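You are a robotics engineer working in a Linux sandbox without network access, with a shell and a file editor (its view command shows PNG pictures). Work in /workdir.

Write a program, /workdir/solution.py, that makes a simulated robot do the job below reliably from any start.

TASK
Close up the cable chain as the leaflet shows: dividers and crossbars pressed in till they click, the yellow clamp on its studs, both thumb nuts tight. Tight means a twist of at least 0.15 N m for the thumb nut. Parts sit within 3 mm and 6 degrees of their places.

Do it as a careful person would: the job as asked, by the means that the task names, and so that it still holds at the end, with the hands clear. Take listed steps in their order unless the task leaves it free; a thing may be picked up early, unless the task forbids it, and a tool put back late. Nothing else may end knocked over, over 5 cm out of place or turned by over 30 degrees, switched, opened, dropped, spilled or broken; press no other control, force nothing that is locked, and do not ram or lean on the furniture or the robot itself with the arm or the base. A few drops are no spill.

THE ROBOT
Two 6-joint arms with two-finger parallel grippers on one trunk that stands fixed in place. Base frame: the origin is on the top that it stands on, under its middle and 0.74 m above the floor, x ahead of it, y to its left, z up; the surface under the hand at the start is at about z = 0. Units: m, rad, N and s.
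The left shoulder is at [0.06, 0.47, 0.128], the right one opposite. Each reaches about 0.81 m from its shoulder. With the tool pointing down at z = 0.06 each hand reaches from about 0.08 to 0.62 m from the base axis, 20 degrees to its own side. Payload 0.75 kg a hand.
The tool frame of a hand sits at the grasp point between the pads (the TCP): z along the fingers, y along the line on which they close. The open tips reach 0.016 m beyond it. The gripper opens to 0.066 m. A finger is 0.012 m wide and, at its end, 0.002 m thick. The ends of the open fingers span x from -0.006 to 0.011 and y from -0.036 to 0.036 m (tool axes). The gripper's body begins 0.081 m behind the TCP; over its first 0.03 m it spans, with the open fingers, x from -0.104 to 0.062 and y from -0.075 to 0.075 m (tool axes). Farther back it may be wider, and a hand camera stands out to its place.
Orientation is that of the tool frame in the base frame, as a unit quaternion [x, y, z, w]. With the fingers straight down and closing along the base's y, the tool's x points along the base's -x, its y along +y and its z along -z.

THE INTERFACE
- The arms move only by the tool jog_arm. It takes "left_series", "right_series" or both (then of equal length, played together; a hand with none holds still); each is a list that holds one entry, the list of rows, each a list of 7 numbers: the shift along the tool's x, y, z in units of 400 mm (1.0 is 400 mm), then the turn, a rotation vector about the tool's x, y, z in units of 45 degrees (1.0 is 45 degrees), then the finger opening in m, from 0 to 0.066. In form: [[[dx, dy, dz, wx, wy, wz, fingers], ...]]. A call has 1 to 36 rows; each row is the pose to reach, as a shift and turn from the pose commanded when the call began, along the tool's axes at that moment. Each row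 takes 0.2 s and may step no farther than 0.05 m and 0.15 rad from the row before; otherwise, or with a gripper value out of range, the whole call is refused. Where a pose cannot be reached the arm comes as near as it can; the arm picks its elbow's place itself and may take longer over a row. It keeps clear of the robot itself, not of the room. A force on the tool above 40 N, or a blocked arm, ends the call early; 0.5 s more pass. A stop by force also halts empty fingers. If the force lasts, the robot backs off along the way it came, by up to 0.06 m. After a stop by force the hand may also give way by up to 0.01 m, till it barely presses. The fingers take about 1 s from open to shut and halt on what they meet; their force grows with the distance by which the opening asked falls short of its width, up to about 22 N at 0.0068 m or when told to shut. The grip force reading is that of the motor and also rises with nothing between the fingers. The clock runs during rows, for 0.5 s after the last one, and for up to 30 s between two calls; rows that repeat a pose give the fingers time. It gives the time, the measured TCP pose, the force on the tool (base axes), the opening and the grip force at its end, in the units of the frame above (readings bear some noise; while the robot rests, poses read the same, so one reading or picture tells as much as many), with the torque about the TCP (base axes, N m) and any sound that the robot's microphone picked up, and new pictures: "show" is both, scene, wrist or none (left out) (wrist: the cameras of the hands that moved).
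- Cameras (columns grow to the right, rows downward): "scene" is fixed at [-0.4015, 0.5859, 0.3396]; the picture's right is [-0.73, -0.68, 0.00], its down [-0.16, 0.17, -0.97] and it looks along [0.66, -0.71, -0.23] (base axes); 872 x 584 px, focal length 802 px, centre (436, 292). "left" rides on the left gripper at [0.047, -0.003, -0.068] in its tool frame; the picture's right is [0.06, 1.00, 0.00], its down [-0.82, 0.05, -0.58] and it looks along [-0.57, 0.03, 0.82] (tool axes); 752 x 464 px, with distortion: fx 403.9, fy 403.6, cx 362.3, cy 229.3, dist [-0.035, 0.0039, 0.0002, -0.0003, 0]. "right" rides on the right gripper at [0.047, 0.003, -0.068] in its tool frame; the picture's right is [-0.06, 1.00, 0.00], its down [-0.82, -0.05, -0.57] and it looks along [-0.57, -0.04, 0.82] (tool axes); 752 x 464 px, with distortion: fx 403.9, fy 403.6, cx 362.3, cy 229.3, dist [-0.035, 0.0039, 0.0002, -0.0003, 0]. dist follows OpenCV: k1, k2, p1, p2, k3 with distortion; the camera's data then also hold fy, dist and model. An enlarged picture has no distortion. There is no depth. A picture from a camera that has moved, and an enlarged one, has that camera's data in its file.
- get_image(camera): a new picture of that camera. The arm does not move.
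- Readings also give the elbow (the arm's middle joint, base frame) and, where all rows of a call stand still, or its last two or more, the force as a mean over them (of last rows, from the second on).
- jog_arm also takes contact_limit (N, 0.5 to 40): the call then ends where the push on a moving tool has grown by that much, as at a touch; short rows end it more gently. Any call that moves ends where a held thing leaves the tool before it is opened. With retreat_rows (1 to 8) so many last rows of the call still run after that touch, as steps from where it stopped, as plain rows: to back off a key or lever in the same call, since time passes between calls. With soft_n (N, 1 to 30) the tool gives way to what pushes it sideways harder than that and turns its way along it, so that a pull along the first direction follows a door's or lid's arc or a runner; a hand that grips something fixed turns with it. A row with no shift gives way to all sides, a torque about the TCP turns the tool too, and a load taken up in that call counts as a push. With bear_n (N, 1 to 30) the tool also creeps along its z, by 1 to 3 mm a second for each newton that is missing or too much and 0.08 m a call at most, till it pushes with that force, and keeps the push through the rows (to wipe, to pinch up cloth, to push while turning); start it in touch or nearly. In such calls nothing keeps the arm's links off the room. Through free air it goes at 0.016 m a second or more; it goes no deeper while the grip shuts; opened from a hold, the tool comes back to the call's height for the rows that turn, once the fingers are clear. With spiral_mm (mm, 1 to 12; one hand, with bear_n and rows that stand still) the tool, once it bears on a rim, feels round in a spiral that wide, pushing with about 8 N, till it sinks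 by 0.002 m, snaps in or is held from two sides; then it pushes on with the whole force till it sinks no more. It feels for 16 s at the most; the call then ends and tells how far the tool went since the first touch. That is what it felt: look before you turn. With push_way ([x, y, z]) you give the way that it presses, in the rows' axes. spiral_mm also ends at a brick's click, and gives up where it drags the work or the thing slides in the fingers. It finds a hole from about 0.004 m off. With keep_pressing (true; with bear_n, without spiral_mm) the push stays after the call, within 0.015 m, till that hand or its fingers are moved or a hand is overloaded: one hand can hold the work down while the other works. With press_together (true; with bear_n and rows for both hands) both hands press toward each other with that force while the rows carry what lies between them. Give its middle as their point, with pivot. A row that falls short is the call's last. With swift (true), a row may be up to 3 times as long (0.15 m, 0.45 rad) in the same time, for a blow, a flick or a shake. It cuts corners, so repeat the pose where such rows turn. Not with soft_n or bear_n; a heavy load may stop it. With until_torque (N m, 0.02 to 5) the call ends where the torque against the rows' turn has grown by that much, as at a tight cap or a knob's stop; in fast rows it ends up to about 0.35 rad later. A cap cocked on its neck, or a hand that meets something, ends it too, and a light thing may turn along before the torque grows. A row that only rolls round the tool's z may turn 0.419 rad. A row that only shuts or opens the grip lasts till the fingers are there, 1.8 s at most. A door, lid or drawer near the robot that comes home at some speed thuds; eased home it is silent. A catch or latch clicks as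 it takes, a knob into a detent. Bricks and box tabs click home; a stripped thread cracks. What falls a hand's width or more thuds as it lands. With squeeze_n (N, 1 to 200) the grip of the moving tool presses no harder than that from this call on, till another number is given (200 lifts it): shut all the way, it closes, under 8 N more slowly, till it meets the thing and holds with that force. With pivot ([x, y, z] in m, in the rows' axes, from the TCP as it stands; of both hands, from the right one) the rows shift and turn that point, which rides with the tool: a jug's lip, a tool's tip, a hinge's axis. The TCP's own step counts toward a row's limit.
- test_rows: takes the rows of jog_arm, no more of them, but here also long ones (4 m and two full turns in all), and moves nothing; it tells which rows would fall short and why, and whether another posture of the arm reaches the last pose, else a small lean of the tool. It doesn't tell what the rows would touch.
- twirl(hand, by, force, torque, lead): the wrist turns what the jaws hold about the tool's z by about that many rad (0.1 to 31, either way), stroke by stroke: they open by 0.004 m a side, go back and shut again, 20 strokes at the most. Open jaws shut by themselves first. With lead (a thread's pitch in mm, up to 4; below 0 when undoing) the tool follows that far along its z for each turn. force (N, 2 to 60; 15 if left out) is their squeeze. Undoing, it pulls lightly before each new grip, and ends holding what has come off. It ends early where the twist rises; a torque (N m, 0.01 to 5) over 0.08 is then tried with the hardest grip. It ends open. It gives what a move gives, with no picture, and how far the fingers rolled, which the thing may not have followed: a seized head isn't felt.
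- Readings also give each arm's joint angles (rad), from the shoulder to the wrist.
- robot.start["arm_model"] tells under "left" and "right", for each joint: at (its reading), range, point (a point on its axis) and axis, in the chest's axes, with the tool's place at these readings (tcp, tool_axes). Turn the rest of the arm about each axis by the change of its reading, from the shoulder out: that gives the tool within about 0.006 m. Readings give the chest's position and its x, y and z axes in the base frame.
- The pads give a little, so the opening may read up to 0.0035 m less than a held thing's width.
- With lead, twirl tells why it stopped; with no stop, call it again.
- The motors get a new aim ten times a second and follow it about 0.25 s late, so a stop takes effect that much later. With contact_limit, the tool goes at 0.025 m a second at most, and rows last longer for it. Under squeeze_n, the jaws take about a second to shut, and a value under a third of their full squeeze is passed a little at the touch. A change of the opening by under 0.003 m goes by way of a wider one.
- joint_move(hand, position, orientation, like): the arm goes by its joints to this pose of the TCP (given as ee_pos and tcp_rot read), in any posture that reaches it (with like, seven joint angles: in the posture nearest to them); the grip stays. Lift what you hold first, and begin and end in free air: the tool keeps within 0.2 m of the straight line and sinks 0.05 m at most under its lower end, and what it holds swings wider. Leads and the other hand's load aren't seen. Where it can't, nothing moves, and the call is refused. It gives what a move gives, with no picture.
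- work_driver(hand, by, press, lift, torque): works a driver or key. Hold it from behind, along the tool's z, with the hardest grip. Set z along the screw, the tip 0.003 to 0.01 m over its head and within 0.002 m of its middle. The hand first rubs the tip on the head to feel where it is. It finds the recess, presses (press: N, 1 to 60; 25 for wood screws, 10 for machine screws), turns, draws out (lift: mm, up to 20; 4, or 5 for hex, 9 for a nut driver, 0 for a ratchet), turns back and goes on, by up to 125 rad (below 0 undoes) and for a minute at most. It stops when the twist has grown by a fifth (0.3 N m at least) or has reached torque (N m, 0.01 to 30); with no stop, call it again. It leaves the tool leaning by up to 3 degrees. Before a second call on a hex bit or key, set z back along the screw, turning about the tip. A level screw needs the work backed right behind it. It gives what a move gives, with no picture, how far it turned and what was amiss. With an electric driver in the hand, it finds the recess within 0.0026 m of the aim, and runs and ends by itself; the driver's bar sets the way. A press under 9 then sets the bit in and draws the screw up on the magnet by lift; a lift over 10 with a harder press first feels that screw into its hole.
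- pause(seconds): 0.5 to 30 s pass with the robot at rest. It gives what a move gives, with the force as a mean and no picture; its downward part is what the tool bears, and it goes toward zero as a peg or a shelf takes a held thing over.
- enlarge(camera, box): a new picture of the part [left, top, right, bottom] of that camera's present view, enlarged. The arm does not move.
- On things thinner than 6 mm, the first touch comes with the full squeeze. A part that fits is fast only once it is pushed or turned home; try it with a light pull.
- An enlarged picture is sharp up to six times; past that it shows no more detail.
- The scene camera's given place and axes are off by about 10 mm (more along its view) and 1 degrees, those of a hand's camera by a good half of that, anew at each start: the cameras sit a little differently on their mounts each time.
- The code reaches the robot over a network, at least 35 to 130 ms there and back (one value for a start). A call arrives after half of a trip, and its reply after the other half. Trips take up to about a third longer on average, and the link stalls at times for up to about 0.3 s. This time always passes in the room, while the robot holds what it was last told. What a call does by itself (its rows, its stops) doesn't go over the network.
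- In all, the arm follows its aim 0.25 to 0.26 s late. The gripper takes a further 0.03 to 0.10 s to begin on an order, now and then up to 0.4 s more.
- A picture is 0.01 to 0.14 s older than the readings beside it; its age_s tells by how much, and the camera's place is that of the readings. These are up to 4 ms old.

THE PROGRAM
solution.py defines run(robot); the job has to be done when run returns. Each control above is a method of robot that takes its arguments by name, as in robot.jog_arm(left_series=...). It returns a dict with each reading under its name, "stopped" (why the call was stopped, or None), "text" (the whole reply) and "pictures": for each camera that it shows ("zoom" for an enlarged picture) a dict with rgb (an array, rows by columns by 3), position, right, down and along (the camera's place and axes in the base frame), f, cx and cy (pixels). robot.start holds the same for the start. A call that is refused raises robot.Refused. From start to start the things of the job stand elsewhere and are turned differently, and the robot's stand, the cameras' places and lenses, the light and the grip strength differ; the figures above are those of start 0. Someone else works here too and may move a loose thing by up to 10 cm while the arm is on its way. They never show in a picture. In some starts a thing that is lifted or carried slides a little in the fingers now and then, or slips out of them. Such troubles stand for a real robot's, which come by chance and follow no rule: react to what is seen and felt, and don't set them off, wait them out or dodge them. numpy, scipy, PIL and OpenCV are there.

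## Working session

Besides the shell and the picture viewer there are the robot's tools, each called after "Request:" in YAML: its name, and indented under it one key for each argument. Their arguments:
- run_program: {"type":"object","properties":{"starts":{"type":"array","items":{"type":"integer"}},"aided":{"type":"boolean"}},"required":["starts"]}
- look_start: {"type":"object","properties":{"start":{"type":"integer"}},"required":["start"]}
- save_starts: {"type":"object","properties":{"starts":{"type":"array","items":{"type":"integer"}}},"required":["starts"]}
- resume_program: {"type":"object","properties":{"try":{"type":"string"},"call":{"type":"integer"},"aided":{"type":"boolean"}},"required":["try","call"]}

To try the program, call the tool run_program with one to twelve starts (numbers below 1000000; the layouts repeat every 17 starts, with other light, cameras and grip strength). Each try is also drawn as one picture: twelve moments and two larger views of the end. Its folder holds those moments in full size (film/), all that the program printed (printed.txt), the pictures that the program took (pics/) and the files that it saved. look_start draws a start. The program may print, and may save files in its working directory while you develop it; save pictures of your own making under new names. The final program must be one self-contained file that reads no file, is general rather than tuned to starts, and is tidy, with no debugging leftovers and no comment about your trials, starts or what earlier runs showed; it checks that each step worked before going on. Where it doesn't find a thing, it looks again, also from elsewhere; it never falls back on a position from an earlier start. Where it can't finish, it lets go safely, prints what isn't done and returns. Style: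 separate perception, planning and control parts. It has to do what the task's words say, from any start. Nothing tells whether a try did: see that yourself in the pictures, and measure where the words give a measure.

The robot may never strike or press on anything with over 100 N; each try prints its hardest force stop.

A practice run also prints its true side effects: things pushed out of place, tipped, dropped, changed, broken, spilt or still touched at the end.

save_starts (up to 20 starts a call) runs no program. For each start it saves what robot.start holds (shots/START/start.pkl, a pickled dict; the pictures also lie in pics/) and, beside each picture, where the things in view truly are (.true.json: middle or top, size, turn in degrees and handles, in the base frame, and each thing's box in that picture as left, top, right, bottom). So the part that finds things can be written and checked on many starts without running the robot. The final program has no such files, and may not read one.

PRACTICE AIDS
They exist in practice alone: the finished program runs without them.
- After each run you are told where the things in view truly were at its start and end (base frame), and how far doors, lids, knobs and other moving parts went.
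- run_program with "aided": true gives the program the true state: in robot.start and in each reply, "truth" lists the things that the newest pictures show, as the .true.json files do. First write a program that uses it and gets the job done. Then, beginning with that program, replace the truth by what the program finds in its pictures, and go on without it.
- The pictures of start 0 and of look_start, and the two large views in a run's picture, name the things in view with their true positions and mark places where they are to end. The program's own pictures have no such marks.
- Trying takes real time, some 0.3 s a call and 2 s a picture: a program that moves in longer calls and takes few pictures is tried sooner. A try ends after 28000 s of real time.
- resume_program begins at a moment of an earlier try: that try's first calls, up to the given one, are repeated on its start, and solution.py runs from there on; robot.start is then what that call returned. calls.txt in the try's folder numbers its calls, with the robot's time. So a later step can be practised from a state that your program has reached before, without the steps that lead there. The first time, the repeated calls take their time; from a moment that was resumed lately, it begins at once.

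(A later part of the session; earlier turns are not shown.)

```bash
cd /workdir/dev; ls -la . src; cat src/a_head.py src/b_solid.py src/c_models.py
```

```text
.:
total 228
drwxr-xr-x 4 agent agent  4096 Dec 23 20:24 .
drwxr-xr-x 7 agent agent  4096 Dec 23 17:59 ..
-rw-r--r-- 1 agent agent  2881 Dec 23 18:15 ba.py
-rw-r--r-- 1 agent agent  9187 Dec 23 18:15 ba0.pkl
-rw-r--r-- 1 agent agent 24182 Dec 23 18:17 ba1.pkl
-rw-r--r-- 1 agent agent  1551 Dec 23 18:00 base.py
-rw-r--r-- 1 agent agent  2639 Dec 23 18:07 bp.py
-rw-r--r-- 1 agent agent   322 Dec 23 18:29 build.py
-rw-r--r-- 1 agent agent  1997 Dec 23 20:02 cov.py
-rw-r--r-- 1 agent agent  1988 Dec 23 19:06 e1.py
-rw-r--r-- 1 agent agent   821 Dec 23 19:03 e2.py
-rw-r--r-- 1 agent agent  3060 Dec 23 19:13 e3.py
-rw-r--r-- 1 agent agent  3893 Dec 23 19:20 e4.py
-rw-r--r-- 1 agent agent  1628 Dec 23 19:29 e5.py
-rw-r--r-- 1 agent agent  1552 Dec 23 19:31 e6.py
-rw-r--r-- 1 agent agent  4160 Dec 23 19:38 e7.py
-rw-r--r-- 1 agent agent  1593 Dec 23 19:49 e8.py
-rw-r--r-- 1 agent agent  1466 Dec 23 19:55 e9.py
-rw-r--r-- 1 agent agent  2418 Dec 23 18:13 fing.py
-rw-r--r-- 1 agent agent  4281 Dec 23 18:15 geo.py
-rw-r--r-- 1 agent agent  1183 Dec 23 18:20 kin0.py
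-rw-r--r-- 1 agent agent  1423 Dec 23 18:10 lib.py
-rw-r--r-- 1 agent agent   763 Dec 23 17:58 montage.py
-rw-r--r-- 1 agent agent  1020 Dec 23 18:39 plot.py
-rw-r--r-- 1 agent agent   776 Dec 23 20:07 s1.py
-rw-r--r-- 1 agent agent   806 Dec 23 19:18 spy.py
drwxr-xr-x 2 agent agent  4096 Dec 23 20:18 src
drwxr-xr-x 2 agent agent  4096 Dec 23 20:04 src_old
-rw-r--r-- 1 agent agent   902 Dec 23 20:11 sv.py
-rw-r--r-- 1 agent agent   533 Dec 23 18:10 t1.py
-rw-r--r-- 1 agent agent   786 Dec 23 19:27 t10.py
-rw-r--r-- 1 agent agent  1166 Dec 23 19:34 t11.py
-rw-r--r-- 1 agent agent   459 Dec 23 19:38 t12.py
-rw-r--r-- 1 agent agent   324 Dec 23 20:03 t13.py
-rw-r--r-- 1 agent agent   576 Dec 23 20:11 t14.py
-rw-r--r-- 1 agent agent  2127 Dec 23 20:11 t15.py
-rw-r--r-- 1 agent agent   467 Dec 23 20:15 t16.py
-rw-r--r-- 1 agent agent  1684 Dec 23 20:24 t17.py
-rw-r--r-- 1 agent agent   974 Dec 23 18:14 t2.py
-rw-r--r-- 1 agent agent  1007 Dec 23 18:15 t3.py
-rw-r--r-- 1 agent agent  1009 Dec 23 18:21 t4.py
-rw-r--r-- 1 agent agent  1764 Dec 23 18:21 t5.py
-rw-r--r-- 1 agent agent  1085 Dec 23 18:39 t6.py
-rw-r--r-- 1 agent agent  1015 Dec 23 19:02 t7.py
-rw-r--r-- 1 agent agent  1250 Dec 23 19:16 t8.py
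-rw-r--r-- 1 agent agent  2843 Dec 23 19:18 t9.py
-rw-r--r-- 1 agent agent  4165 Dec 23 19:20 x1.py

src:
total 80
drwxr-xr-x 2 agent agent  4096 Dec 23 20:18 .
drwxr-xr-x 4 agent agent  4096 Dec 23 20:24 ..
-rw-r--r-- 1 agent agent  1887 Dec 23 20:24 a_head.py
-rw-r--r-- 1 agent agent  4687 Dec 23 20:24 b_solid.py
-rw-r--r-- 1 agent agent  4516 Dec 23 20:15 c_models.py
-rw-r--r-- 1 agent agent 12399 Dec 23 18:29 d_vision.py
-rw-r--r-- 1 agent agent 15083 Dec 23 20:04 e_arm.py
-rw-r--r-- 1 agent agent  9468 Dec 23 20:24 f_find.py
-rw-r--r-- 1 agent agent  7344 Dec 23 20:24 g_bench.py
"""Close up a cable chain: dividers, crossbars, hose clamp and thumb nuts.

The arms are soft and read their own pose only roughly, so every precise move is steered by the
hand cameras: solid models of the parts are fitted to the edges in a picture, and the hand is
moved by the difference between where a part is and where it belongs.
"""
import functools
import itertools

import cv2
import numpy as np
from scipy.spatial.transform import Rotation

MM = 0.001


# ======================================================================================
# Geometry: poses are 4 x 4 matrices
# ======================================================================================

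def pose(position=(0, 0, 0), rotvec=(0, 0, 0)):
    t = np.eye(4)
    t[:3, :3] = Rotation.from_rotvec(rotvec).as_matrix()
    t[:3, 3] = position
    return t


def shift(x=0.0, y=0.0, z=0.0):
    return pose((x, y, z))


def turn(x=0.0, y=0.0, z=0.0):
    """A turn by a rotation vector in degrees."""
    return pose(rotvec=np.radians([x, y, z]))


def inverse(t):
    back = np.eye(4)
    back[:3, :3] = t[:3, :3].T
    back[:3, 3] = -t[:3, :3].T @ t[:3, 3]
    return back


def carry(t, points):
    return np.asarray(points) @ t[:3, :3].T + t[:3, 3]


def rotvec_of(t):
    return Rotation.from_matrix(t[:3, :3]).as_rotvec()


def twist_of(t):
    return np.r_[t[:3, 3], rotvec_of(t)]


def apart(a, b):
    """Distance and angle in degrees between two poses."""
    between = inverse(a) @ b
    return np.linalg.norm(between[:3, 3]), np.degrees(np.linalg.norm(rotvec_of(between)))


def heading(t):
    """Direction in degrees of a pose's x axis, seen from above."""
    return np.degrees(np.arctan2(t[1, 0], t[0, 0]))


def wrap(angle, period=360.0):
    return (angle + period / 2) % period - period / 2


def unit(v):
    return v / np.maximum(np.linalg.norm(v, axis=-1, keepdims=True), 1e-12)


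# ======================================================================================
# Solid models
# ======================================================================================

# Typical colours of the materials; every picture gets its own gain and colour cast on top.
COLOURS = {
    'table': (115, 135, 115), 'shade': (52, 60, 52), 'plate': (58, 56, 58), 'grey': (160, 154, 158),
    'floor': (115, 110, 114), 'hole': (28, 28, 28), 'red': (150, 28, 28),
    'green': (48, 130, 80), 'blue': (45, 78, 140), 'brass': (160, 115, 25),
    'yellow': (195, 155, 38), 'steel': (155, 148, 146), 'stud': (120, 110, 100),
    'pin': (95, 88, 84), 'rack': (175, 165, 150), 'orange': (180, 92, 35),
    'finger': (26, 25, 22), 'nut': (58, 55, 55), 'bore': (70, 50, 6),
    'unknown': (100, 100, 100),
}
MATERIAL = {name: index for index, name in enumerate(COLOURS)}


class Solid:
    """A convex body between two matching rings of corners, given in mm."""

    def __init__(self, material, ring_a, ring_b, smooth=False):
        self.material = MATERIAL[material]
        self.corners = np.vstack([ring_a, ring_b]) * MM
        count = len(ring_a)
        ring = np.arange(count)
        after = (ring + 1) % count
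        faces = [[i, j, j + count, i + count] for i, j in zip(ring, after)] + [ring, ring + count]
        middle = self.corners.mean(0)
        self.normals, self.offsets = np.zeros((count + 2, 3)), np.zeros(count + 2)
        for k, face in enumerate(faces):
            points = self.corners[face]
            centre = points.mean(0)
            normal = unit(np.cross(points - centre, np.roll(points, -1, 0) - centre).sum(0))
            self.normals[k] = normal * np.sign(normal @ (centre - middle))
            self.offsets[k] = self.normals[k] @ centre
        self.ends = self.corners[np.vstack([np.c_[ring, after], np.c_[ring, after] + count,
                                            np.c_[after, after + count]])]
        self.sides = np.vstack([np.c_[ring, np.full(count, count)],
                                np.c_[ring, np.full(count, count + 1)], np.c_[ring, after]])
        self.sharp = np.r_[np.ones(2 * count, bool), np.full(count, not smooth)]

    def surface(self, spacing):
        """Points spread over the sides and the two ends."""
        def between(a, b):
            return np.linspace(a, b, 2 + int(np.linalg.norm(a - b, axis=-1).max() / spacing))

        first, last = np.split(self.corners, 2)
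        rings = [*between(first, last), *(ring for end in (first, last)
                                          for ring in between(end, end.mean(0))[1:-1])]
        return np.vstack([between(a, b)[:-1] for ring in rings
                          for a, b in zip(ring, np.roll(ring, 1, 0))])


def prism(material, outline, axis, low, high, smooth=False):
    outline = np.asarray(outline, float)
    return Solid(material, np.insert(outline, axis, low, 1), np.insert(outline, axis, high, 1),
                 smooth)


def box(material, x, y, z):
    return prism(material, [(x[0], y[0]), (x[1], y[0]), (x[1], y[1]), (x[0], y[1])], 2, *z)


def rod(material, centre, radius, axis, low, high, corners=20):
    angles = np.arange(corners) * 2 * np.pi / corners
    outline = centre + radius * np.c_[np.cos(angles), np.sin(angles)]
    return prism(material, outline, axis, low, high, smooth=True)


def around(centre, size):
    return centre - size / 2, centre + size / 2


class Model:
    """A rigid thing made of solids."""

    def __init__(self, solids):
        self.solids = solids
        self.ends = np.vstack([s.ends for s in solids])
        self.sharp = np.concatenate([s.sharp for s in solids])
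        self.owner = np.concatenate([np.full(len(s.ends), k) for k, s in enumerate(solids)])
        self.side_normals = np.vstack([s.normals[s.sides] for s in solids])
        self.corners = np.vstack([s.corners for s in solids])
        self.first_corner = np.cumsum([0] + [len(s.corners) for s in solids[:-1]])
        self.normals = np.vstack([s.normals for s in solids])
        self.offsets = np.concatenate([s.offsets for s in solids])
        self.first_face = np.cumsum([0] + [len(s.offsets) for s in solids[:-1]])
        self.low, self.high = self.corners.min(0), self.corners.max(0)

    def distance(self, points, enough):
        """How near the points come to the model, up to `enough`; negative if one is inside."""
        near = points[np.all((points > self.low - enough) & (points < self.high + enough), 1)]
        if not len(near):
            return enough
        beyond = self.normals @ near.T - self.offsets[:, None]
        return min(enough, np.maximum.reduceat(beyond, self.first_face).min())


# The station is the chain with its hoses and end plate, and the rack in front of it. Its frame
# lies on the table under the middle of the chain, x across the chain and y along it. Sizes: mm.
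PITCH = 60
OPEN_LINKS = (90, 30, -30, -90, -150)
CLOSED_LINK = 150
SLOTS = [(x, y) for y in (90, -30, -150) for x in (17, -17)]
RACK_X = -150
RACK_PLACES = (110, 66, 22, -22, -66, -110)
STUDS = [(-58, -215), (58, -215)]
STUD_TOP = 48
WALL_TOP = 54


def link_solids(y):
    solids = [box('floor', (-50, 50), around(y, 30), (2, 8))]
    for s in (-1, 1):
        side = [(-19.5, 0), (19.5, 0), (29.8, 14.4), (29.8, 39.6), (25.2, 46), (-25.2, 46),
                (-29.8, 39.6), (-29.8, 14.4)]
        solids.append(prism('plate', np.add(side, (y, 0)), 0, s * 50, s * 57))
        for t in (-1, 1):
            tooth = np.array([(7.5, 46), (25.2, 46), (19.5, 54), (8.5, 54), (7.5, 53)]) * (t, 1)
            solids.append(prism('plate', tooth + (y, 0), 0, s * 50, s * 57))
        solids.append(rod('plate', (y - PITCH / 2, 25), 21, 0, s * 57, s * 58.8))
        solids.append(rod('pin', (y - PITCH / 2, 25), 6, 0, s * 58.8, s * 60, 12))
    return solids


def station_model():
    solids = [solid for y in (CLOSED_LINK, *OPEN_LINKS) for solid in link_solids(y)]
    solids += [box('hole', around(x, 5.1), around(y, 15), (7, 8.01)) for x, y in SLOTS]
    for colour, x in (('blue', -34), ('green', 0), ('red', 34)):
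        solids.append(rod(colour, (x, 16), 8, 1, -250, 200))
        for y, s in ((200, 1), (-250, -1)):
            solids.append(rod('brass', (x, 16), 8.8, 1, y, y + s * 12))
            solids.append(rod('brass', (x, 16), 6.3, 1, y + s * 12, y + s * 24))
    for s, stud in zip((-1, 1), STUDS):
        solids += [rod('stud', stud, 3, 2, 15.6, 47.6, 12),
                   box('steel', (s * 57, s * 74.5), around(CLOSED_LINK, 29), (0, 4.4)),
                   box('steel', (s * 50.3, s * 56.5), (-200, -181), (3, 39.7)),
                   box('grey', (s * 49, s * 57), around(CLOSED_LINK, 14.2), (46, 53.6))]
    return Model(solids + [
        box('grey', (-49, 49), around(CLOSED_LINK, 21.8), (46.4, 53.6)),
        box('yellow', (-72, 72), around(-215, 24), (3, 15.6)),
        box('steel', (-75, 75), (-262, -181), (0, 3)),
        box('rack', around(RACK_X, 34), (-125, 125), (3, 11)),
        box('rack', around(RACK_X, 34), (-139, 139), (0, 3)),
        box('shade', (-50, 50), (-181, 165), (-1, 0.05))])


def fingers_model(gap):
    """Both fingers in the hand's frame at an opening in m."""
    half, solids = gap / 2 / MM, []
    for s in (-1, 1):
        tip = [(-2.55, 0, 16), (7.55, 0, 16), (7.55, 1.5, 16), (-2.55, 1.5, 16)]
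        root = [(-22.9, 5.66, -40), (18.3, 5.66, -40), (18.3, 27.1, -40), (-22.9, 27.1, -40)]
        solids.append(Solid('finger', *(np.add(ring, (0, half, 0)) * (1, s, 1)
                                        for ring in (tip, root))))
        solids.append(box('unknown', (-30, 22), (s * (half + 5), s * (half + 60)), (-47, -37)))
    return Model(solids)


STATION = station_model()
FINGERTIP = np.array([2.5, 0, 16]) * MM

# Each loose part has its frame in its middle, with z up when it is fitted.
DIVIDER = Model([
    prism('orange', [(-13, -15), (13, -15), (13, 19), (10, 22), (-10, 22), (-13, 19)], 1, -2, 2),
    box('orange', (-7, 7), (-2, 2), (-22, -15))])
CROSSBAR = Model([box('grey', (-10.9, 10.9), (-49, 49), (-3.7, 3.7)),
                  box('grey', (-7.1, 7.1), (49, 57), (-3.8, 3.8)),
                  box('grey', (-7.1, 7.1), (-57, -49), (-3.8, 3.8))])
CLAMP = Model([box('yellow', (-12, 12), (-72, 72), (0, 9))]
              + [box('yellow', (-12, 12), y, (-9, 0))
                 for y in ((-72, -42.4), (-25.6, -8.4), (8.4, 25.6), (42.4, 72))]
              + [rod('bore', (0, y), 3.55, 2, 8, 9.01, 16) for y in (-58, 58)])
NUT = Model([rod('nut', (0, 0), 12.05, 2, -3, 8, 12), rod('brass', (0, 0), 9.1, 2, -8, -3, 12),
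             rod('hole', (0, 0), 3.3, 2, 7, 8.01, 12)])


# The leaflet is a folded card with its frame in the middle of its front foot.
LEAFLET = Model([prism('unknown', [(0, 0), (193, 0), (128, 265)], 1, -210, 210)])

# The fixed parts of the robot, in the base frame.
ROBOT = Model([rod('unknown', (0, 0), 47, 2, 0, 45, 12), rod('unknown', (0, 0), 36, 2, 0, 100, 12),
               prism('unknown', [(-20, 90), (20, 90), (-130, 500), (-170, 500)], 1, -20, 20)]
              + [rod('unknown', (60, y), radius, 2, 0, top, 12) for y in (-470, 470)
                 for radius, top in ((108, 15), (68, 190))])
```

```bash
cd /workdir/dev; cat src/d_vision.py src/e_arm.py
```

```text
# ======================================================================================
# Perception: cameras, ray casting and fitting models to pictures
# ======================================================================================

PALETTE = np.log(np.array(list(COLOURS.values()), float) + 12)
LUMINANCE = np.ones(3) / 3


class Picture:
    """One picture with its lens and the pose that its camera is said to have."""

    def __init__(self, data):
        self.rgb = np.asarray(data['rgb']).astype(np.float32)
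        self.height, self.width = self.rgb.shape[:2]
        self.focal = np.array([data['f'], data.get('fy', data['f'])], float)
        self.centre = np.array([data['cx'], data['cy']], float) - 0.5
        self.k1, self.k2, self.p1, self.p2, self.k3 = data.get('dist', np.zeros(5))
        axes = np.column_stack([data['right'], data['down'], data['along']])
        self.stated = pose(data['position'], Rotation.from_matrix(axes).as_rotvec())
        self.soft = cv2.GaussianBlur(self.rgb, (0, 0), 0.7)

    def _distort(self, xy):
        x, y = xy[..., 0], xy[..., 1]
        r2 = np.minimum(x * x + y * y, 2.5)
        radial = 1 + r2 * (self.k1 + r2 * (self.k2 + r2 * self.k3))
        return np.stack([x * radial + 2 * self.p1 * x * y + self.p2 * (r2 + 2 * x * x),
                         y * radial + 2 * self.p2 * x * y + self.p1 * (r2 + 2 * y * y)], -1)

    def project(self, points):
        xy = points[..., :2] / np.maximum(points[..., 2:], 0.005)
        return self._distort(xy) * self.focal + self.centre

    def rays(self, pixels):
        """Directions with unit depth through the given pixels."""
        seen = (np.asarray(pixels, float) - self.centre) / self.focal
        xy = seen.copy()
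        for _ in range(4):
            xy += seen - self._distort(xy)
        return np.concatenate([xy, np.ones_like(xy[..., :1])], -1)

    def holds(self, pixels, margin=0):
        return np.all((pixels >= margin)
                      & (pixels <= np.array([self.width, self.height]) - 1 - margin), -1)

    def colours(self, pixels, image=None):
        """Interpolated colours at an array (n, m, 2) of pixel positions."""
        return cv2.remap(self.soft if image is None else image, pixels.astype(np.float32), None,
                         cv2.INTER_LINEAR, borderMode=cv2.BORDER_REPLICATE)


class Hits:
    """What rays meet first among things, given as pairs of model and pose in the camera frame.

    `ground` is a pose in the camera frame whose x-y plane is the table top.
    """

    def __init__(self, rays, things, ground):
        up = ground[:3, 2]
        slope = rays @ up
        self.depth = np.where(slope < -1e-3, ground[:3, 3] @ up / np.minimum(slope, -1e-3), 9.0)
        self.material = np.full(len(rays), MATERIAL['table'])
        self.normal = np.tile(up, (len(rays), 1))
        self.thing = np.full(len(rays), -1)
        self.solid = np.full(len(rays), -1)
        for index, (model, placed) in enumerate(things):
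            self._cast(rays, index, model, placed)
        self.upward = self.normal @ up

    def _cast(self, rays, index, model, placed):
        eye = inverse(placed)[:3, 3]
        corners = carry(placed, model.corners)
        flat = corners[:, :2] / np.maximum(corners[:, 2:], 1e-4)
        lows = np.minimum.reduceat(flat, model.first_corner)
        highs = np.maximum.reduceat(flat, model.first_corner)
        farthest = np.maximum.reduceat(corners[:, 2], model.first_corner)
        x, y = rays[:, 0].copy(), rays[:, 1].copy()
        local = rays @ placed[:3, :3]
        for k, solid in enumerate(model.solids):
            if farthest[k] < 0.005:
                continue
            near = np.flatnonzero((x >= lows[k, 0]) & (x <= highs[k, 0])
                                  & (y >= lows[k, 1]) & (y <= highs[k, 1]))
            if not len(near):
                continue
            slope = local[near] @ solid.normals.T
            slope[np.abs(slope) < 1e-12] = 1e-12
            reach = (solid.offsets - solid.normals @ eye) / slope
            entries = np.where(slope < 0, reach, -np.inf)
            entry = entries.max(1)
            hit = ((entry < np.where(slope > 0, reach, np.inf).min(1)) & (entry > 0)
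                   & (entry < self.depth[near]))
            near = near[hit]
            self.depth[near] = entry[hit]
            self.material[near] = solid.material
            self.normal[near] = solid.normals[entries[hit].argmax(1)] @ placed[:3, :3].T
            self.thing[near], self.solid[near] = index, k

    def expected(self):
        """Logarithm of the colour to expect: faces are darker the less they face the ceiling."""
        return PALETTE[self.material] + 0.55 * (np.clip(self.upward, 0, 1)[:, None] - 1)


class Outline:
    """Points on the visible edges of one thing, with the colours to expect on their two sides."""

    def __init__(self, picture, things, ground, which=0, spacing=5.0, clear=2.0):
        model, placed = things[which]
        edge, along = self._spread(picture, model, placed, spacing)
        direction = model.ends[edge, 1] - model.ends[edge, 0]
        points = model.ends[edge, 0] + along[:, None] * direction
        seen = carry(placed, points)
        pixels = picture.project(seen)
        tangent = unit(picture.project(carry(placed, points + 1e-4 * unit(direction))) - pixels)
        normals = tangent[:, ::-1] * [1, -1]
        offsets = np.array([-clear, -0.3, 0.3, clear])
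        hits = Hits(picture.rays(pixels + offsets[:, None, None] * normals).reshape(-1, 3),
                    things, ground)
        material, depth = hits.material.reshape(4, -1), hits.depth.reshape(4, -1)
        colour = hits.expected().reshape(4, -1, 3)
        own = ((hits.thing.reshape(4, -1) == which)
               & (hits.solid.reshape(4, -1) == model.owner[edge]))
        keep = ((own[1] | own[2]) & (np.minimum(depth[1], depth[2]) > seen[:, 2] - 3 * MM)
                & (material[0] == material[1]) & (material[2] == material[3])
                & (np.abs(colour[0] - colour[1]).max(1) < 0.25)
                & (np.abs(colour[2] - colour[3]).max(1) < 0.25)
                & (np.linalg.norm(colour[1] - colour[2], axis=1) > 0.4)
                & np.all(material != MATERIAL['unknown'], 0))
        for side in (1, 2):
            keep &= own[side] | (material[side] != MATERIAL['finger'])
        self.edge, self.along = edge[keep], along[keep]
        self.points, self.normals = points[keep], normals[keep]
        self.colours = colour[1:3, keep]
        self.materials = material[1:3, keep]

    @staticmethod
    def _spread(picture, model, placed, spacing):
        """Edge numbers and fractions along them for points about `spacing` pixels apart."""
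        eye = inverse(placed)[:3, 3]
        facing = np.einsum('esk,ek->es', model.side_normals, eye - model.ends[:, 0]) > 0
        edges = np.flatnonzero(np.where(model.sharp, facing.any(1), facing.sum(1) == 1))
        ends = carry(placed, model.ends[edges])
        length = np.linalg.norm(ends[:, 1] - ends[:, 0], axis=1)
        probes = np.maximum(3, length / (0.4 * MM)).astype(int)
        edge = np.repeat(np.arange(len(edges)), probes)
        first = np.cumsum(probes) - probes
        along = (np.arange(len(edge)) - first[edge] + 0.5) / probes[edge]
        points = ends[edge, 0] + along[:, None] * (ends[edge, 1] - ends[edge, 0])
        pixels = picture.project(points)
        steps = np.r_[0, np.linalg.norm(np.diff(pixels, axis=0), axis=1)]
        steps[first] = steps[first + 1]
        usable = (points[:, 2] > 0.02) & picture.holds(pixels, 4)
        marks = np.floor(np.cumsum(steps * usable) / spacing)
        chosen = np.r_[False, np.diff(marks) > 0]
        return edges[edge[chosen]], along[chosen]

    def match(self, picture, placed, reach):
        """Look up to `reach` pixels across each edge for the colour step that it should make.

        Returns the pixels found and a weight for each, zero where no such step is seen.
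        """
        pixels = picture.project(carry(placed, self.points))
        offsets = np.arange(-reach - 3, reach + 3.1, 0.5)
        line = pixels[:, None] + offsets[None, :, None] * self.normals[:, None]
        aside = 1.2 * (self.normals[:, ::-1] * [1, -1])[:, None]
        profile = (picture.colours(line - aside) + picture.colours(line)
                   + picture.colours(line + aside)) / 3
        logs = np.log(profile + 12)
        before, after = logs[:, 2:-10], logs[:, 10:-2]
        cast = np.median(np.r_[logs[:, :len(offsets) // 2 - 3].mean(1) - self.colours[0],
                               logs[:, len(offsets) // 2 + 4:].mean(1) - self.colours[1]], axis=0)
        wanted = self.colours[1] - self.colours[0]
        size = np.linalg.norm(wanted, axis=1)
        step = np.einsum('ntk,nk->nt', after - before, wanted / size[:, None])
        misfit = 0.0
        for seen, colour in ((before, self.colours[0]), (after, self.colours[1])):
            error = seen - (colour + cast)[:, None]
            light = error @ LUMINANCE
            misfit = misfit + (light / 0.7) ** 2 + ((error - light[..., None]) ** 2).sum(2) / 0.45 ** 2
        way = unit(np.exp(self.colours[1]) - np.exp(self.colours[0]))
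        slope = np.einsum('ntk,nk->nt', profile[:, 7:-5] - profile[:, 5:-7], way)
        peak = np.zeros_like(slope, bool)
        peak[:, 1:-1] = (slope[:, 1:-1] >= slope[:, :-2]) & (slope[:, 1:-1] > slope[:, 2:])
        score = (np.clip(step / size[:, None], 0, 1) * np.exp(-misfit / 2)
                 * (peak & (slope > 2.0) & (step > 0.15)))
        best = (score * np.exp(-0.3 * (offsets[6:-6] / reach) ** 2)).argmax(1)
        best = np.clip(best, 1, slope.shape[1] - 2)
        rows = np.arange(len(best))
        a, b, c = slope[rows, best - 1], slope[rows, best], slope[rows, best + 1]
        fine = np.clip(0.5 * (a - c) / np.minimum(a - 2 * b + c, -1e-6), -1, 1)
        found = pixels + (offsets[6:-6][best] + 0.5 * fine)[:, None] * self.normals
        weight = np.where(score[rows, best] > 0.06, np.clip(b / 12, 0.1, 1), 0.0)
        return found, weight * picture.holds(found, 2)


class Fit:
    """The pose of a thing in the camera frame, and how well the picture bears it out."""

    def __init__(self, placed, support=0.0, count=0, doubt=np.eye(6)):
        self.placed, self.support, self.count, self.doubt = placed, support, count, doubt


def settle(picture, outline, placed, guess, slack, found, weight, scale):
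    """Gauss-Newton steps that bring the outline onto the pixels found, robust to outliers."""
    prior = np.diag(1 / np.square(slack))
    for _ in range(4):
        seen = carry(placed, outline.points)
        error = np.einsum('nk,nk->n', picture.project(seen) - found, outline.normals)
        across = outline.normals * picture.focal / seen[:, 2:]
        pull = np.c_[across, -(across * seen[:, :2]).sum(1) / seen[:, 2]] @ placed[:3, :3]
        jacobian = np.c_[pull, np.cross(outline.points, pull)]
        trust = weight / (1 + (error / scale) ** 2) ** 2 / max(1.0, scale) ** 2
        normal = jacobian.T @ (jacobian * trust[:, None]) + prior
        step = -np.linalg.solve(normal, jacobian.T @ (trust * error)
                                + prior @ twist_of(inverse(guess) @ placed))
        placed = placed @ pose(step[:3], step[3:])
    return placed, error, np.linalg.inv(normal)


def fit_edges(picture, model, guess, slack, others=(), ground=None, reaches=(12, 6, 3),
              start=None, spacing=5.0):
    """Fit a model's pose in the camera frame to the edges in a picture.

    `slack` tells how far (m and rad, in the model's axes) the pose may lie from `guess`.
    Without `ground` the table is the model's own x-y plane.
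    """
    placed = guess if start is None else start
    for reach in reaches:
        outline = Outline(picture, [(model, placed), *others],
                          placed if ground is None else ground, spacing=spacing)
        if len(outline.points) < 8:
            return Fit(guess)
        for narrowing in (0.6, 0.3):
            found, weight = outline.match(picture, placed, reach)
            placed, error, doubt = settle(picture, outline, placed, guess, slack, found, weight,
                                          max(0.8, reach * narrowing))
    agree = (weight > 0) & (np.abs(error) < 1.0)
    return Fit(placed, agree.mean(), int(agree.sum()), doubt)


# ======================================================================================
# Control: kinematics, calibration and moves
# ======================================================================================

SIDES = ('left', 'right')
MOVING_JOINTS = [0, 1, 3, 4, 5, 6]
TRIM_JOINTS = [0, 4, 5]
DOWN = np.diag([-1.0, 1.0, -1.0, 1.0])
WIDE_OPEN = 0.066


class Mishap(Exception):
    """A step did not go as planned."""


class Kinematics:
    """An arm's chain of joints as the robot describes it."""

    def __init__(self, description, chest):
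        self.rest, self.limits, points, axes = (np.array(description[key])[MOVING_JOINTS]
                                                for key in ('at', 'range', 'point', 'axis'))
        self.points, self.axes = points + chest, unit(axes)
        self.skews = np.cross(np.eye(3), self.axes[:, None])
        tool = Rotation.from_matrix(np.array(description['tool_axes']).T)
        self.tool = pose(np.add(description['tcp'], chest), tool.as_rotvec())

    def forward(self, joints):
        """The tool's pose and its Jacobian in the base frame."""
        t, step, points, axes = np.eye(4), np.eye(4), np.zeros((6, 3)), np.zeros((6, 3))
        for k, (angle, skew) in enumerate(zip(joints - self.rest, self.skews)):
            points[k], axes[k] = carry(t, self.points[k]), t[:3, :3] @ self.axes[k]
            step[:3, :3] = np.eye(3) + np.sin(angle) * skew + (1 - np.cos(angle)) * skew @ skew
            step[:3, 3] = self.points[k] - step[:3, :3] @ self.points[k]
            t = t @ step
        t = t @ self.tool
        return t, np.vstack([np.cross(axes, t[:3, 3] - points).T, axes.T])

    def solve(self, target, joints):
        """The joint angles next to the given ones that come closest to the target."""
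        joints = joints.copy()
        for _ in range(25):
            reached, jacobian = self.forward(joints)
            miss = np.r_[target[:3, 3] - reached[:3, 3], rotvec_of(target @ inverse(reached))]
            if np.abs(miss).max() < 1e-5:
                break
            step = np.linalg.solve(jacobian.T @ jacobian + 1e-6 * np.eye(6), jacobian.T @ miss)
            joints += step / max(1.0, np.abs(step).max() / 0.5)
        return joints

    def rough_posture(self, target):
        """Joint angles with the elbow up from which to solve for a pose."""
        way = target[:3, 3] - self.points[0]
        rest_way = self.tool[:3, 3] - self.points[0]
        swing = wrap(np.arctan2(way[1], way[0]) - np.arctan2(rest_way[1], rest_way[0]), 2 * np.pi)
        joints = np.array([self.rest[0] + swing * self.axes[0, 2], 0.4, 1.2, 0.0, 1.5, 0.0])
        roll = rotvec_of(inverse(self.forward(joints)[0]) @ target)[2]
        joints[5] = roll * np.sign(self.axes[5] @ self.tool[:3, 2])
        return joints


class Calibration:
    """A Kalman filter for the station's true pose and for what each arm misreads.

    An arm's errors are six joint offsets, the give of shoulder and elbow under their load, and
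    a small displacement of the hand on the wrist.
    """

    ARM_DOUBT = np.r_[[0.035] * 6, 0.015, 0.015, [1.2 * MM] * 3, [0.006] * 3]
    STATION_DOUBT = np.array([0.03, 0.03, 0.002, 0.003, 0.003, 0.1])
    DRIFT = np.r_[[0.001] * 6, 0, 0, [0.3 * MM] * 3, [0.0005] * 3]
    SLOT = {'left': slice(6, 20), 'right': slice(20, 34)}

    def __init__(self, kinematics):
        self.kinematics = kinematics
        self.state = np.zeros(34)
        self.doubt = np.diag(np.r_[self.STATION_DOUBT, self.ARM_DOUBT, self.ARM_DOUBT] ** 2)
        self.first_guess = np.eye(4)
        self.last_joints = {}

    @property
    def station(self):
        return self.first_guess @ pose(self.state[:3], self.state[3:6])

    def hand(self, side, joints):
        """Where the hand truly is at these joint readings, and how that depends on the state."""
        errors, arm = self.state[self.SLOT[side]], self.kinematics[side]
        load = -arm.forward(joints)[1][2, 1:3]
        tool, jacobian = arm.forward(joints + errors[:6] + np.r_[0, errors[6:8] * load, 0, 0, 0])
        change = np.zeros((6, len(self.state)))
        change[:, self.SLOT[side]] = np.c_[jacobian, jacobian[:, 1:3] * load,
                                           np.kron(np.eye(2), tool[:3, :3])]
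        return tool @ pose(errors[8:11], errors[11:]), change

    def joints(self, side, hand, near):
        """The joint readings at which the hand truly has this pose."""
        arm, joints = self.kinematics[side], near
        for _ in range(3):
            error = inverse(self.hand(side, joints)[0]) @ arm.forward(joints)[0]
            joints = arm.solve(hand @ error, joints)
        return joints

    def _expect(self, side, joints):
        """The station's pose in the hand's frame, and how that changes with the state."""
        hand, change = self.hand(side, joints)
        station = self.station
        at_station = change[:3] + np.cross(change[3:].T, (station - hand)[:3, 3]).T
        change = -np.vstack([station[:3, :3].T @ at_station, station[:3, :3].T @ change[3:]])
        change[:, :6] = np.eye(6)
        return inverse(hand) @ station, change

    def learn(self, side, joints, seen, doubt):
        """Take in the station's pose as seen from the hand, with that sighting's covariance."""
        travel = np.abs(joints - self.last_joints.get(side, joints)).max()
        self.last_joints[side] = joints
        slot = self.SLOT[side]
        self.doubt[slot, slot] += np.diag(self.DRIFT ** 2) * min(0.1 + 2 * travel, 1.0)
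        before = self.state.copy()
        for _ in range(3):
            expected, change = self._expect(side, joints)
            miss = twist_of(inverse(expected) @ seen) + change @ (self.state - before)
            gain = self.doubt @ change.T @ np.linalg.inv(change @ self.doubt @ change.T + doubt)
            self.state = before + gain @ miss
        self.doubt = self.doubt - gain @ change @ self.doubt


class Arm:
    """One arm's readings and moves. Its poses are true poses of the hand in the station's frame.

    Friction holds each joint until its command lies beyond a band around a neutral value.
    `neutral` is a running estimate of that value, and `command` one of the last command.
    """

    NEUTRAL = np.array([0.0, -0.006, 0.0, 0.0, -0.003, 0.0])
    BAND = np.array([0.0022, 0.022, 0.008, 0.0015, 0.0035, 0.003])
    MOST_LAG = np.array([0.012, 0.045, 0.03, 0.025, 0.025, 0.025])
    STIFFNESS = np.array([270.0, 225.0])

    def __init__(self, robot, side, calibration):
        self.robot, self.side, self.calibration = robot, side, calibration
        self.kinematics = calibration.kinematics[side]
        self.opening = WIDE_OPEN
        self.neutral = self.NEUTRAL.copy()
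        self.clicks = 0
        self.read(robot.start)
        self.command = self.joints.copy()

    def read(self, reply):
        """Take over a reply; the joints are blended from the rounded pose and angles in it."""
        self.reply = reply
        angles = np.array(reply[self.side + '_joint angles'])[MOVING_JOINTS]
        tool, jacobian = self.kinematics.forward(angles)
        read = Rotation.from_quat(reply[self.side + '_tcp_rot']).as_rotvec()
        miss = np.r_[reply[self.side + '_ee_pos'] - tool[:3, 3],
                     rotvec_of(pose(rotvec=read) @ inverse(tool))]
        weighted = jacobian.T * [100, 100, 100, 1, 1, 1]
        self.joints = angles + np.linalg.solve(weighted @ jacobian + np.eye(6), weighted @ miss)
        self.gap = reply[self.side + '_finger_gap']
        self.twist = -np.dot(reply[self.side + '_moment'], tool[:3, 2])
        self.clicks += 'snap' in reply['text']

    def hand_at(self, joints):
        return inverse(self.calibration.station) @ self.calibration.hand(self.side, joints)[0]

    @property
    def hand(self):
        return self.hand_at(self.joints)

    @property
    def shoulder(self):
        return carry(inverse(self.calibration.station), self.kinematics.points[1])

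    @property
    def lag(self):
        return self.command - self.joints

    def posture(self, hand):
        """The joint readings at which the hand has this pose, or None if it is out of reach."""
        hand = self.calibration.station @ hand
        joints = self.calibration.joints(self.side, hand, self.kinematics.rough_posture(hand))
        distance, angle = apart(self.calibration.hand(self.side, joints)[0], hand)
        limits = self.kinematics.limits
        inside = np.all((joints > limits[:, 0] + 0.08) & (joints < limits[:, 1] - 0.08))
        return joints if inside and distance < MM and angle < 0.5 else None

    def lead_for(self, way, share=1.0):
        """The lead that moves each joint the given way, or that rests it where that is zero."""
        return self.neutral + share * self.BAND * np.sign(way)

    def _rows(self, commands):
        """The commands with more put in between wherever a step is too long for one row."""
        rows, before = [], self.command
        for command in commands:
            distance, angle = apart(*(self.kinematics.forward(c)[0] for c in (before, command)))
            only_rolls = np.abs(command - before)[:5].max() < 1e-9
            count = 1 + int(max(distance / 0.049, angle / (23.5 if only_rolls else 8.4)))
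            rows += list(np.linspace(before, command, count + 1)[1:])
            before = command
        return rows

    def play(self, commands, **options):
        """Run through joint commands, one a row. Tells whether they ran to their end."""
        commands = self._rows(commands)
        for first in range(0, len(commands), 36):
            part = commands[first:first + 36]
            back = inverse(self.kinematics.forward(self.command)[0])
            twists = [twist_of(back @ self.kinematics.forward(c)[0]) for c in part]
            rows = [[*(t[:3] / 0.4).tolist(), *(t[3:] / (np.pi / 4)).tolist(), float(self.opening)]
                    for t in twists]
            self.read(self.robot.jog_arm(**{self.side + '_series': [rows]}, **options))
            self.command = self.joints.copy() if self.reply['stopped'] else part[-1]
            if self.reply['stopped']:
                return False
        return True

    def must_play(self, commands):
        if not self.play(commands):
            raise Mishap(f'{self.side} arm stopped: {self.reply["stopped"]}')

    def line(self, start, end, step):
        """Joint commands that lead the tool in a straight line, starting and ending gently."""
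        a, b = self.kinematics.forward(start)[0], self.kinematics.forward(end)[0]
        length = np.linalg.norm(b[:3, 3] - a[:3, 3])
        sweep = np.abs(end - start)
        rolling = max(sweep[3], abs(end[5] - start[5] - (end[0] - start[0])), sweep[5] - sweep[0])
        count = int(np.ceil(1.25 * max(length / step, apart(a, b)[1] / 7.5, rolling / 0.14, 0.1)))
        commands = []
        for share in np.arange(1, count + 1) / count:
            share = 0.5 * share + 0.5 * share * share * (3 - 2 * share)
            joints = start + share * (end - start)
            target = self.kinematics.forward(joints)[0]
            target[:3, 3] = a[:3, 3] + share * (b[:3, 3] - a[:3, 3])
            commands.append(self.kinematics.solve(target, joints))
        return commands

    def move(self, *hands, step=0.045):
        """Go through free air in straight lines, and learn the joints' neutral values from it."""
        commands, joints, command, before = [], self.joints, self.command, self.hand
        for hand in hands:
            distance, angle = apart(before, hand)
            goal = (self.calibration.joints(self.side, self.calibration.station @ hand, joints)
                    if distance < 0.03 and angle < 10 else self.posture(hand))
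            if goal is None:
                raise Mishap(f'{self.side} arm cannot reach its goal')
            way = np.where(np.abs(goal - joints) > 0.001, goal - joints, 0.0)
            commands += self.line(command, goal + self.lead_for(way), step)
            joints, command, before = goal, commands[-1], hand
        self.must_play(commands + [command])
        way *= (np.abs(way) > 0.006) | (len(hands) == 1)
        self.command = self.joints + np.clip(self.lag, -self.MOST_LAG, self.MOST_LAG)
        self.neutral += 0.5 * (self.lag - self.lead_for(way)) * (way != 0)

    def grip(self, opening):
        self.opening = opening
        self.must_play([self.command])

    def relax(self):
        """Stop pushing, wherever the hand is."""
        self.must_play([self.joints + self.neutral])

    def landing(self, held, goal, radius):
        """How far from a goal a held frame would land if the shoulder alone lowered it.

        The third number is the turn about the vertical as an arc of the given radius. Also gives
        how the three change with the waist and with the wrist's pitch and roll.
        """
        hand, goal = self.calibration.station @ self.hand, self.calibration.station @ goal
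        jacobian = self.kinematics.forward(self.joints)[1]
        rates = jacobian[:3] + np.cross(jacobian[3:].T, hand[:3, :3] @ held[:3, 3]).T
        fall = np.c_[np.eye(2), -rates[:2, 1] / rates[2, 1]]
        miss = np.r_[fall @ (hand @ held - goal)[:3, 3], rotvec_of(hand @ held @ inverse(goal))[2]]
        scale = np.array([1, 1, radius])
        return miss * scale, np.vstack([fall @ rates, jacobian[5]])[:, TRIM_JOINTS] * scale[:, None]

    def aim(self, held, goal, radius, tolerance=0.5 * MM, tries=10):
        """Trim waist and wrist until the held frame would land on the goal.

        The robot overlooks tiny changes of its command, so each trim comes with a nudge to the
        shoulder that stays within that joint's friction.
        """
        for attempt in range(tries):
            miss, rates = self.landing(held, goal, radius)
            if np.abs(miss).max() < tolerance * (1 + 0.06 * attempt):
                return
            trim = -np.linalg.solve(rates, miss)
            way = np.zeros(6)
            way[TRIM_JOINTS] = trim * (np.abs(trim) * np.linalg.norm(rates, axis=0) > 0.7 * tolerance)
            command = self.joints + 0.9 * way + self.lead_for(way, 0.7)
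            self.must_play([command - 0.008 * np.eye(6)[1], command])
            self.neutral += 0.25 * (self.lag - self.lead_for(way, 0.7)) * (way != 0)

    def sink(self, depth, force=0.0):
        """Lower the hand by the shoulder alone, and press with a force where it is held up."""
        levers = -self.kinematics.forward(self.joints)[1][2]
        way = np.eye(6)[1] * max(depth, 0.3 * MM) / levers[1]
        start = self.joints + self.lead_for(way)
        way[1:3] += force * levers[1:3] / self.STIFFNESS
        self.must_play([start + way / 2, start + way])

    def roll(self, angle, pace=0.4, **options):
        """Turn the hand about its own axis, by `pace` rad a row. Tells whether it went all the way."""
        count = max(1, int(np.ceil(abs(angle) / pace)))
        end = self.command + np.eye(6)[5] * angle
        return self.play(np.linspace(self.command, end, count + 1)[1:], **options)
```

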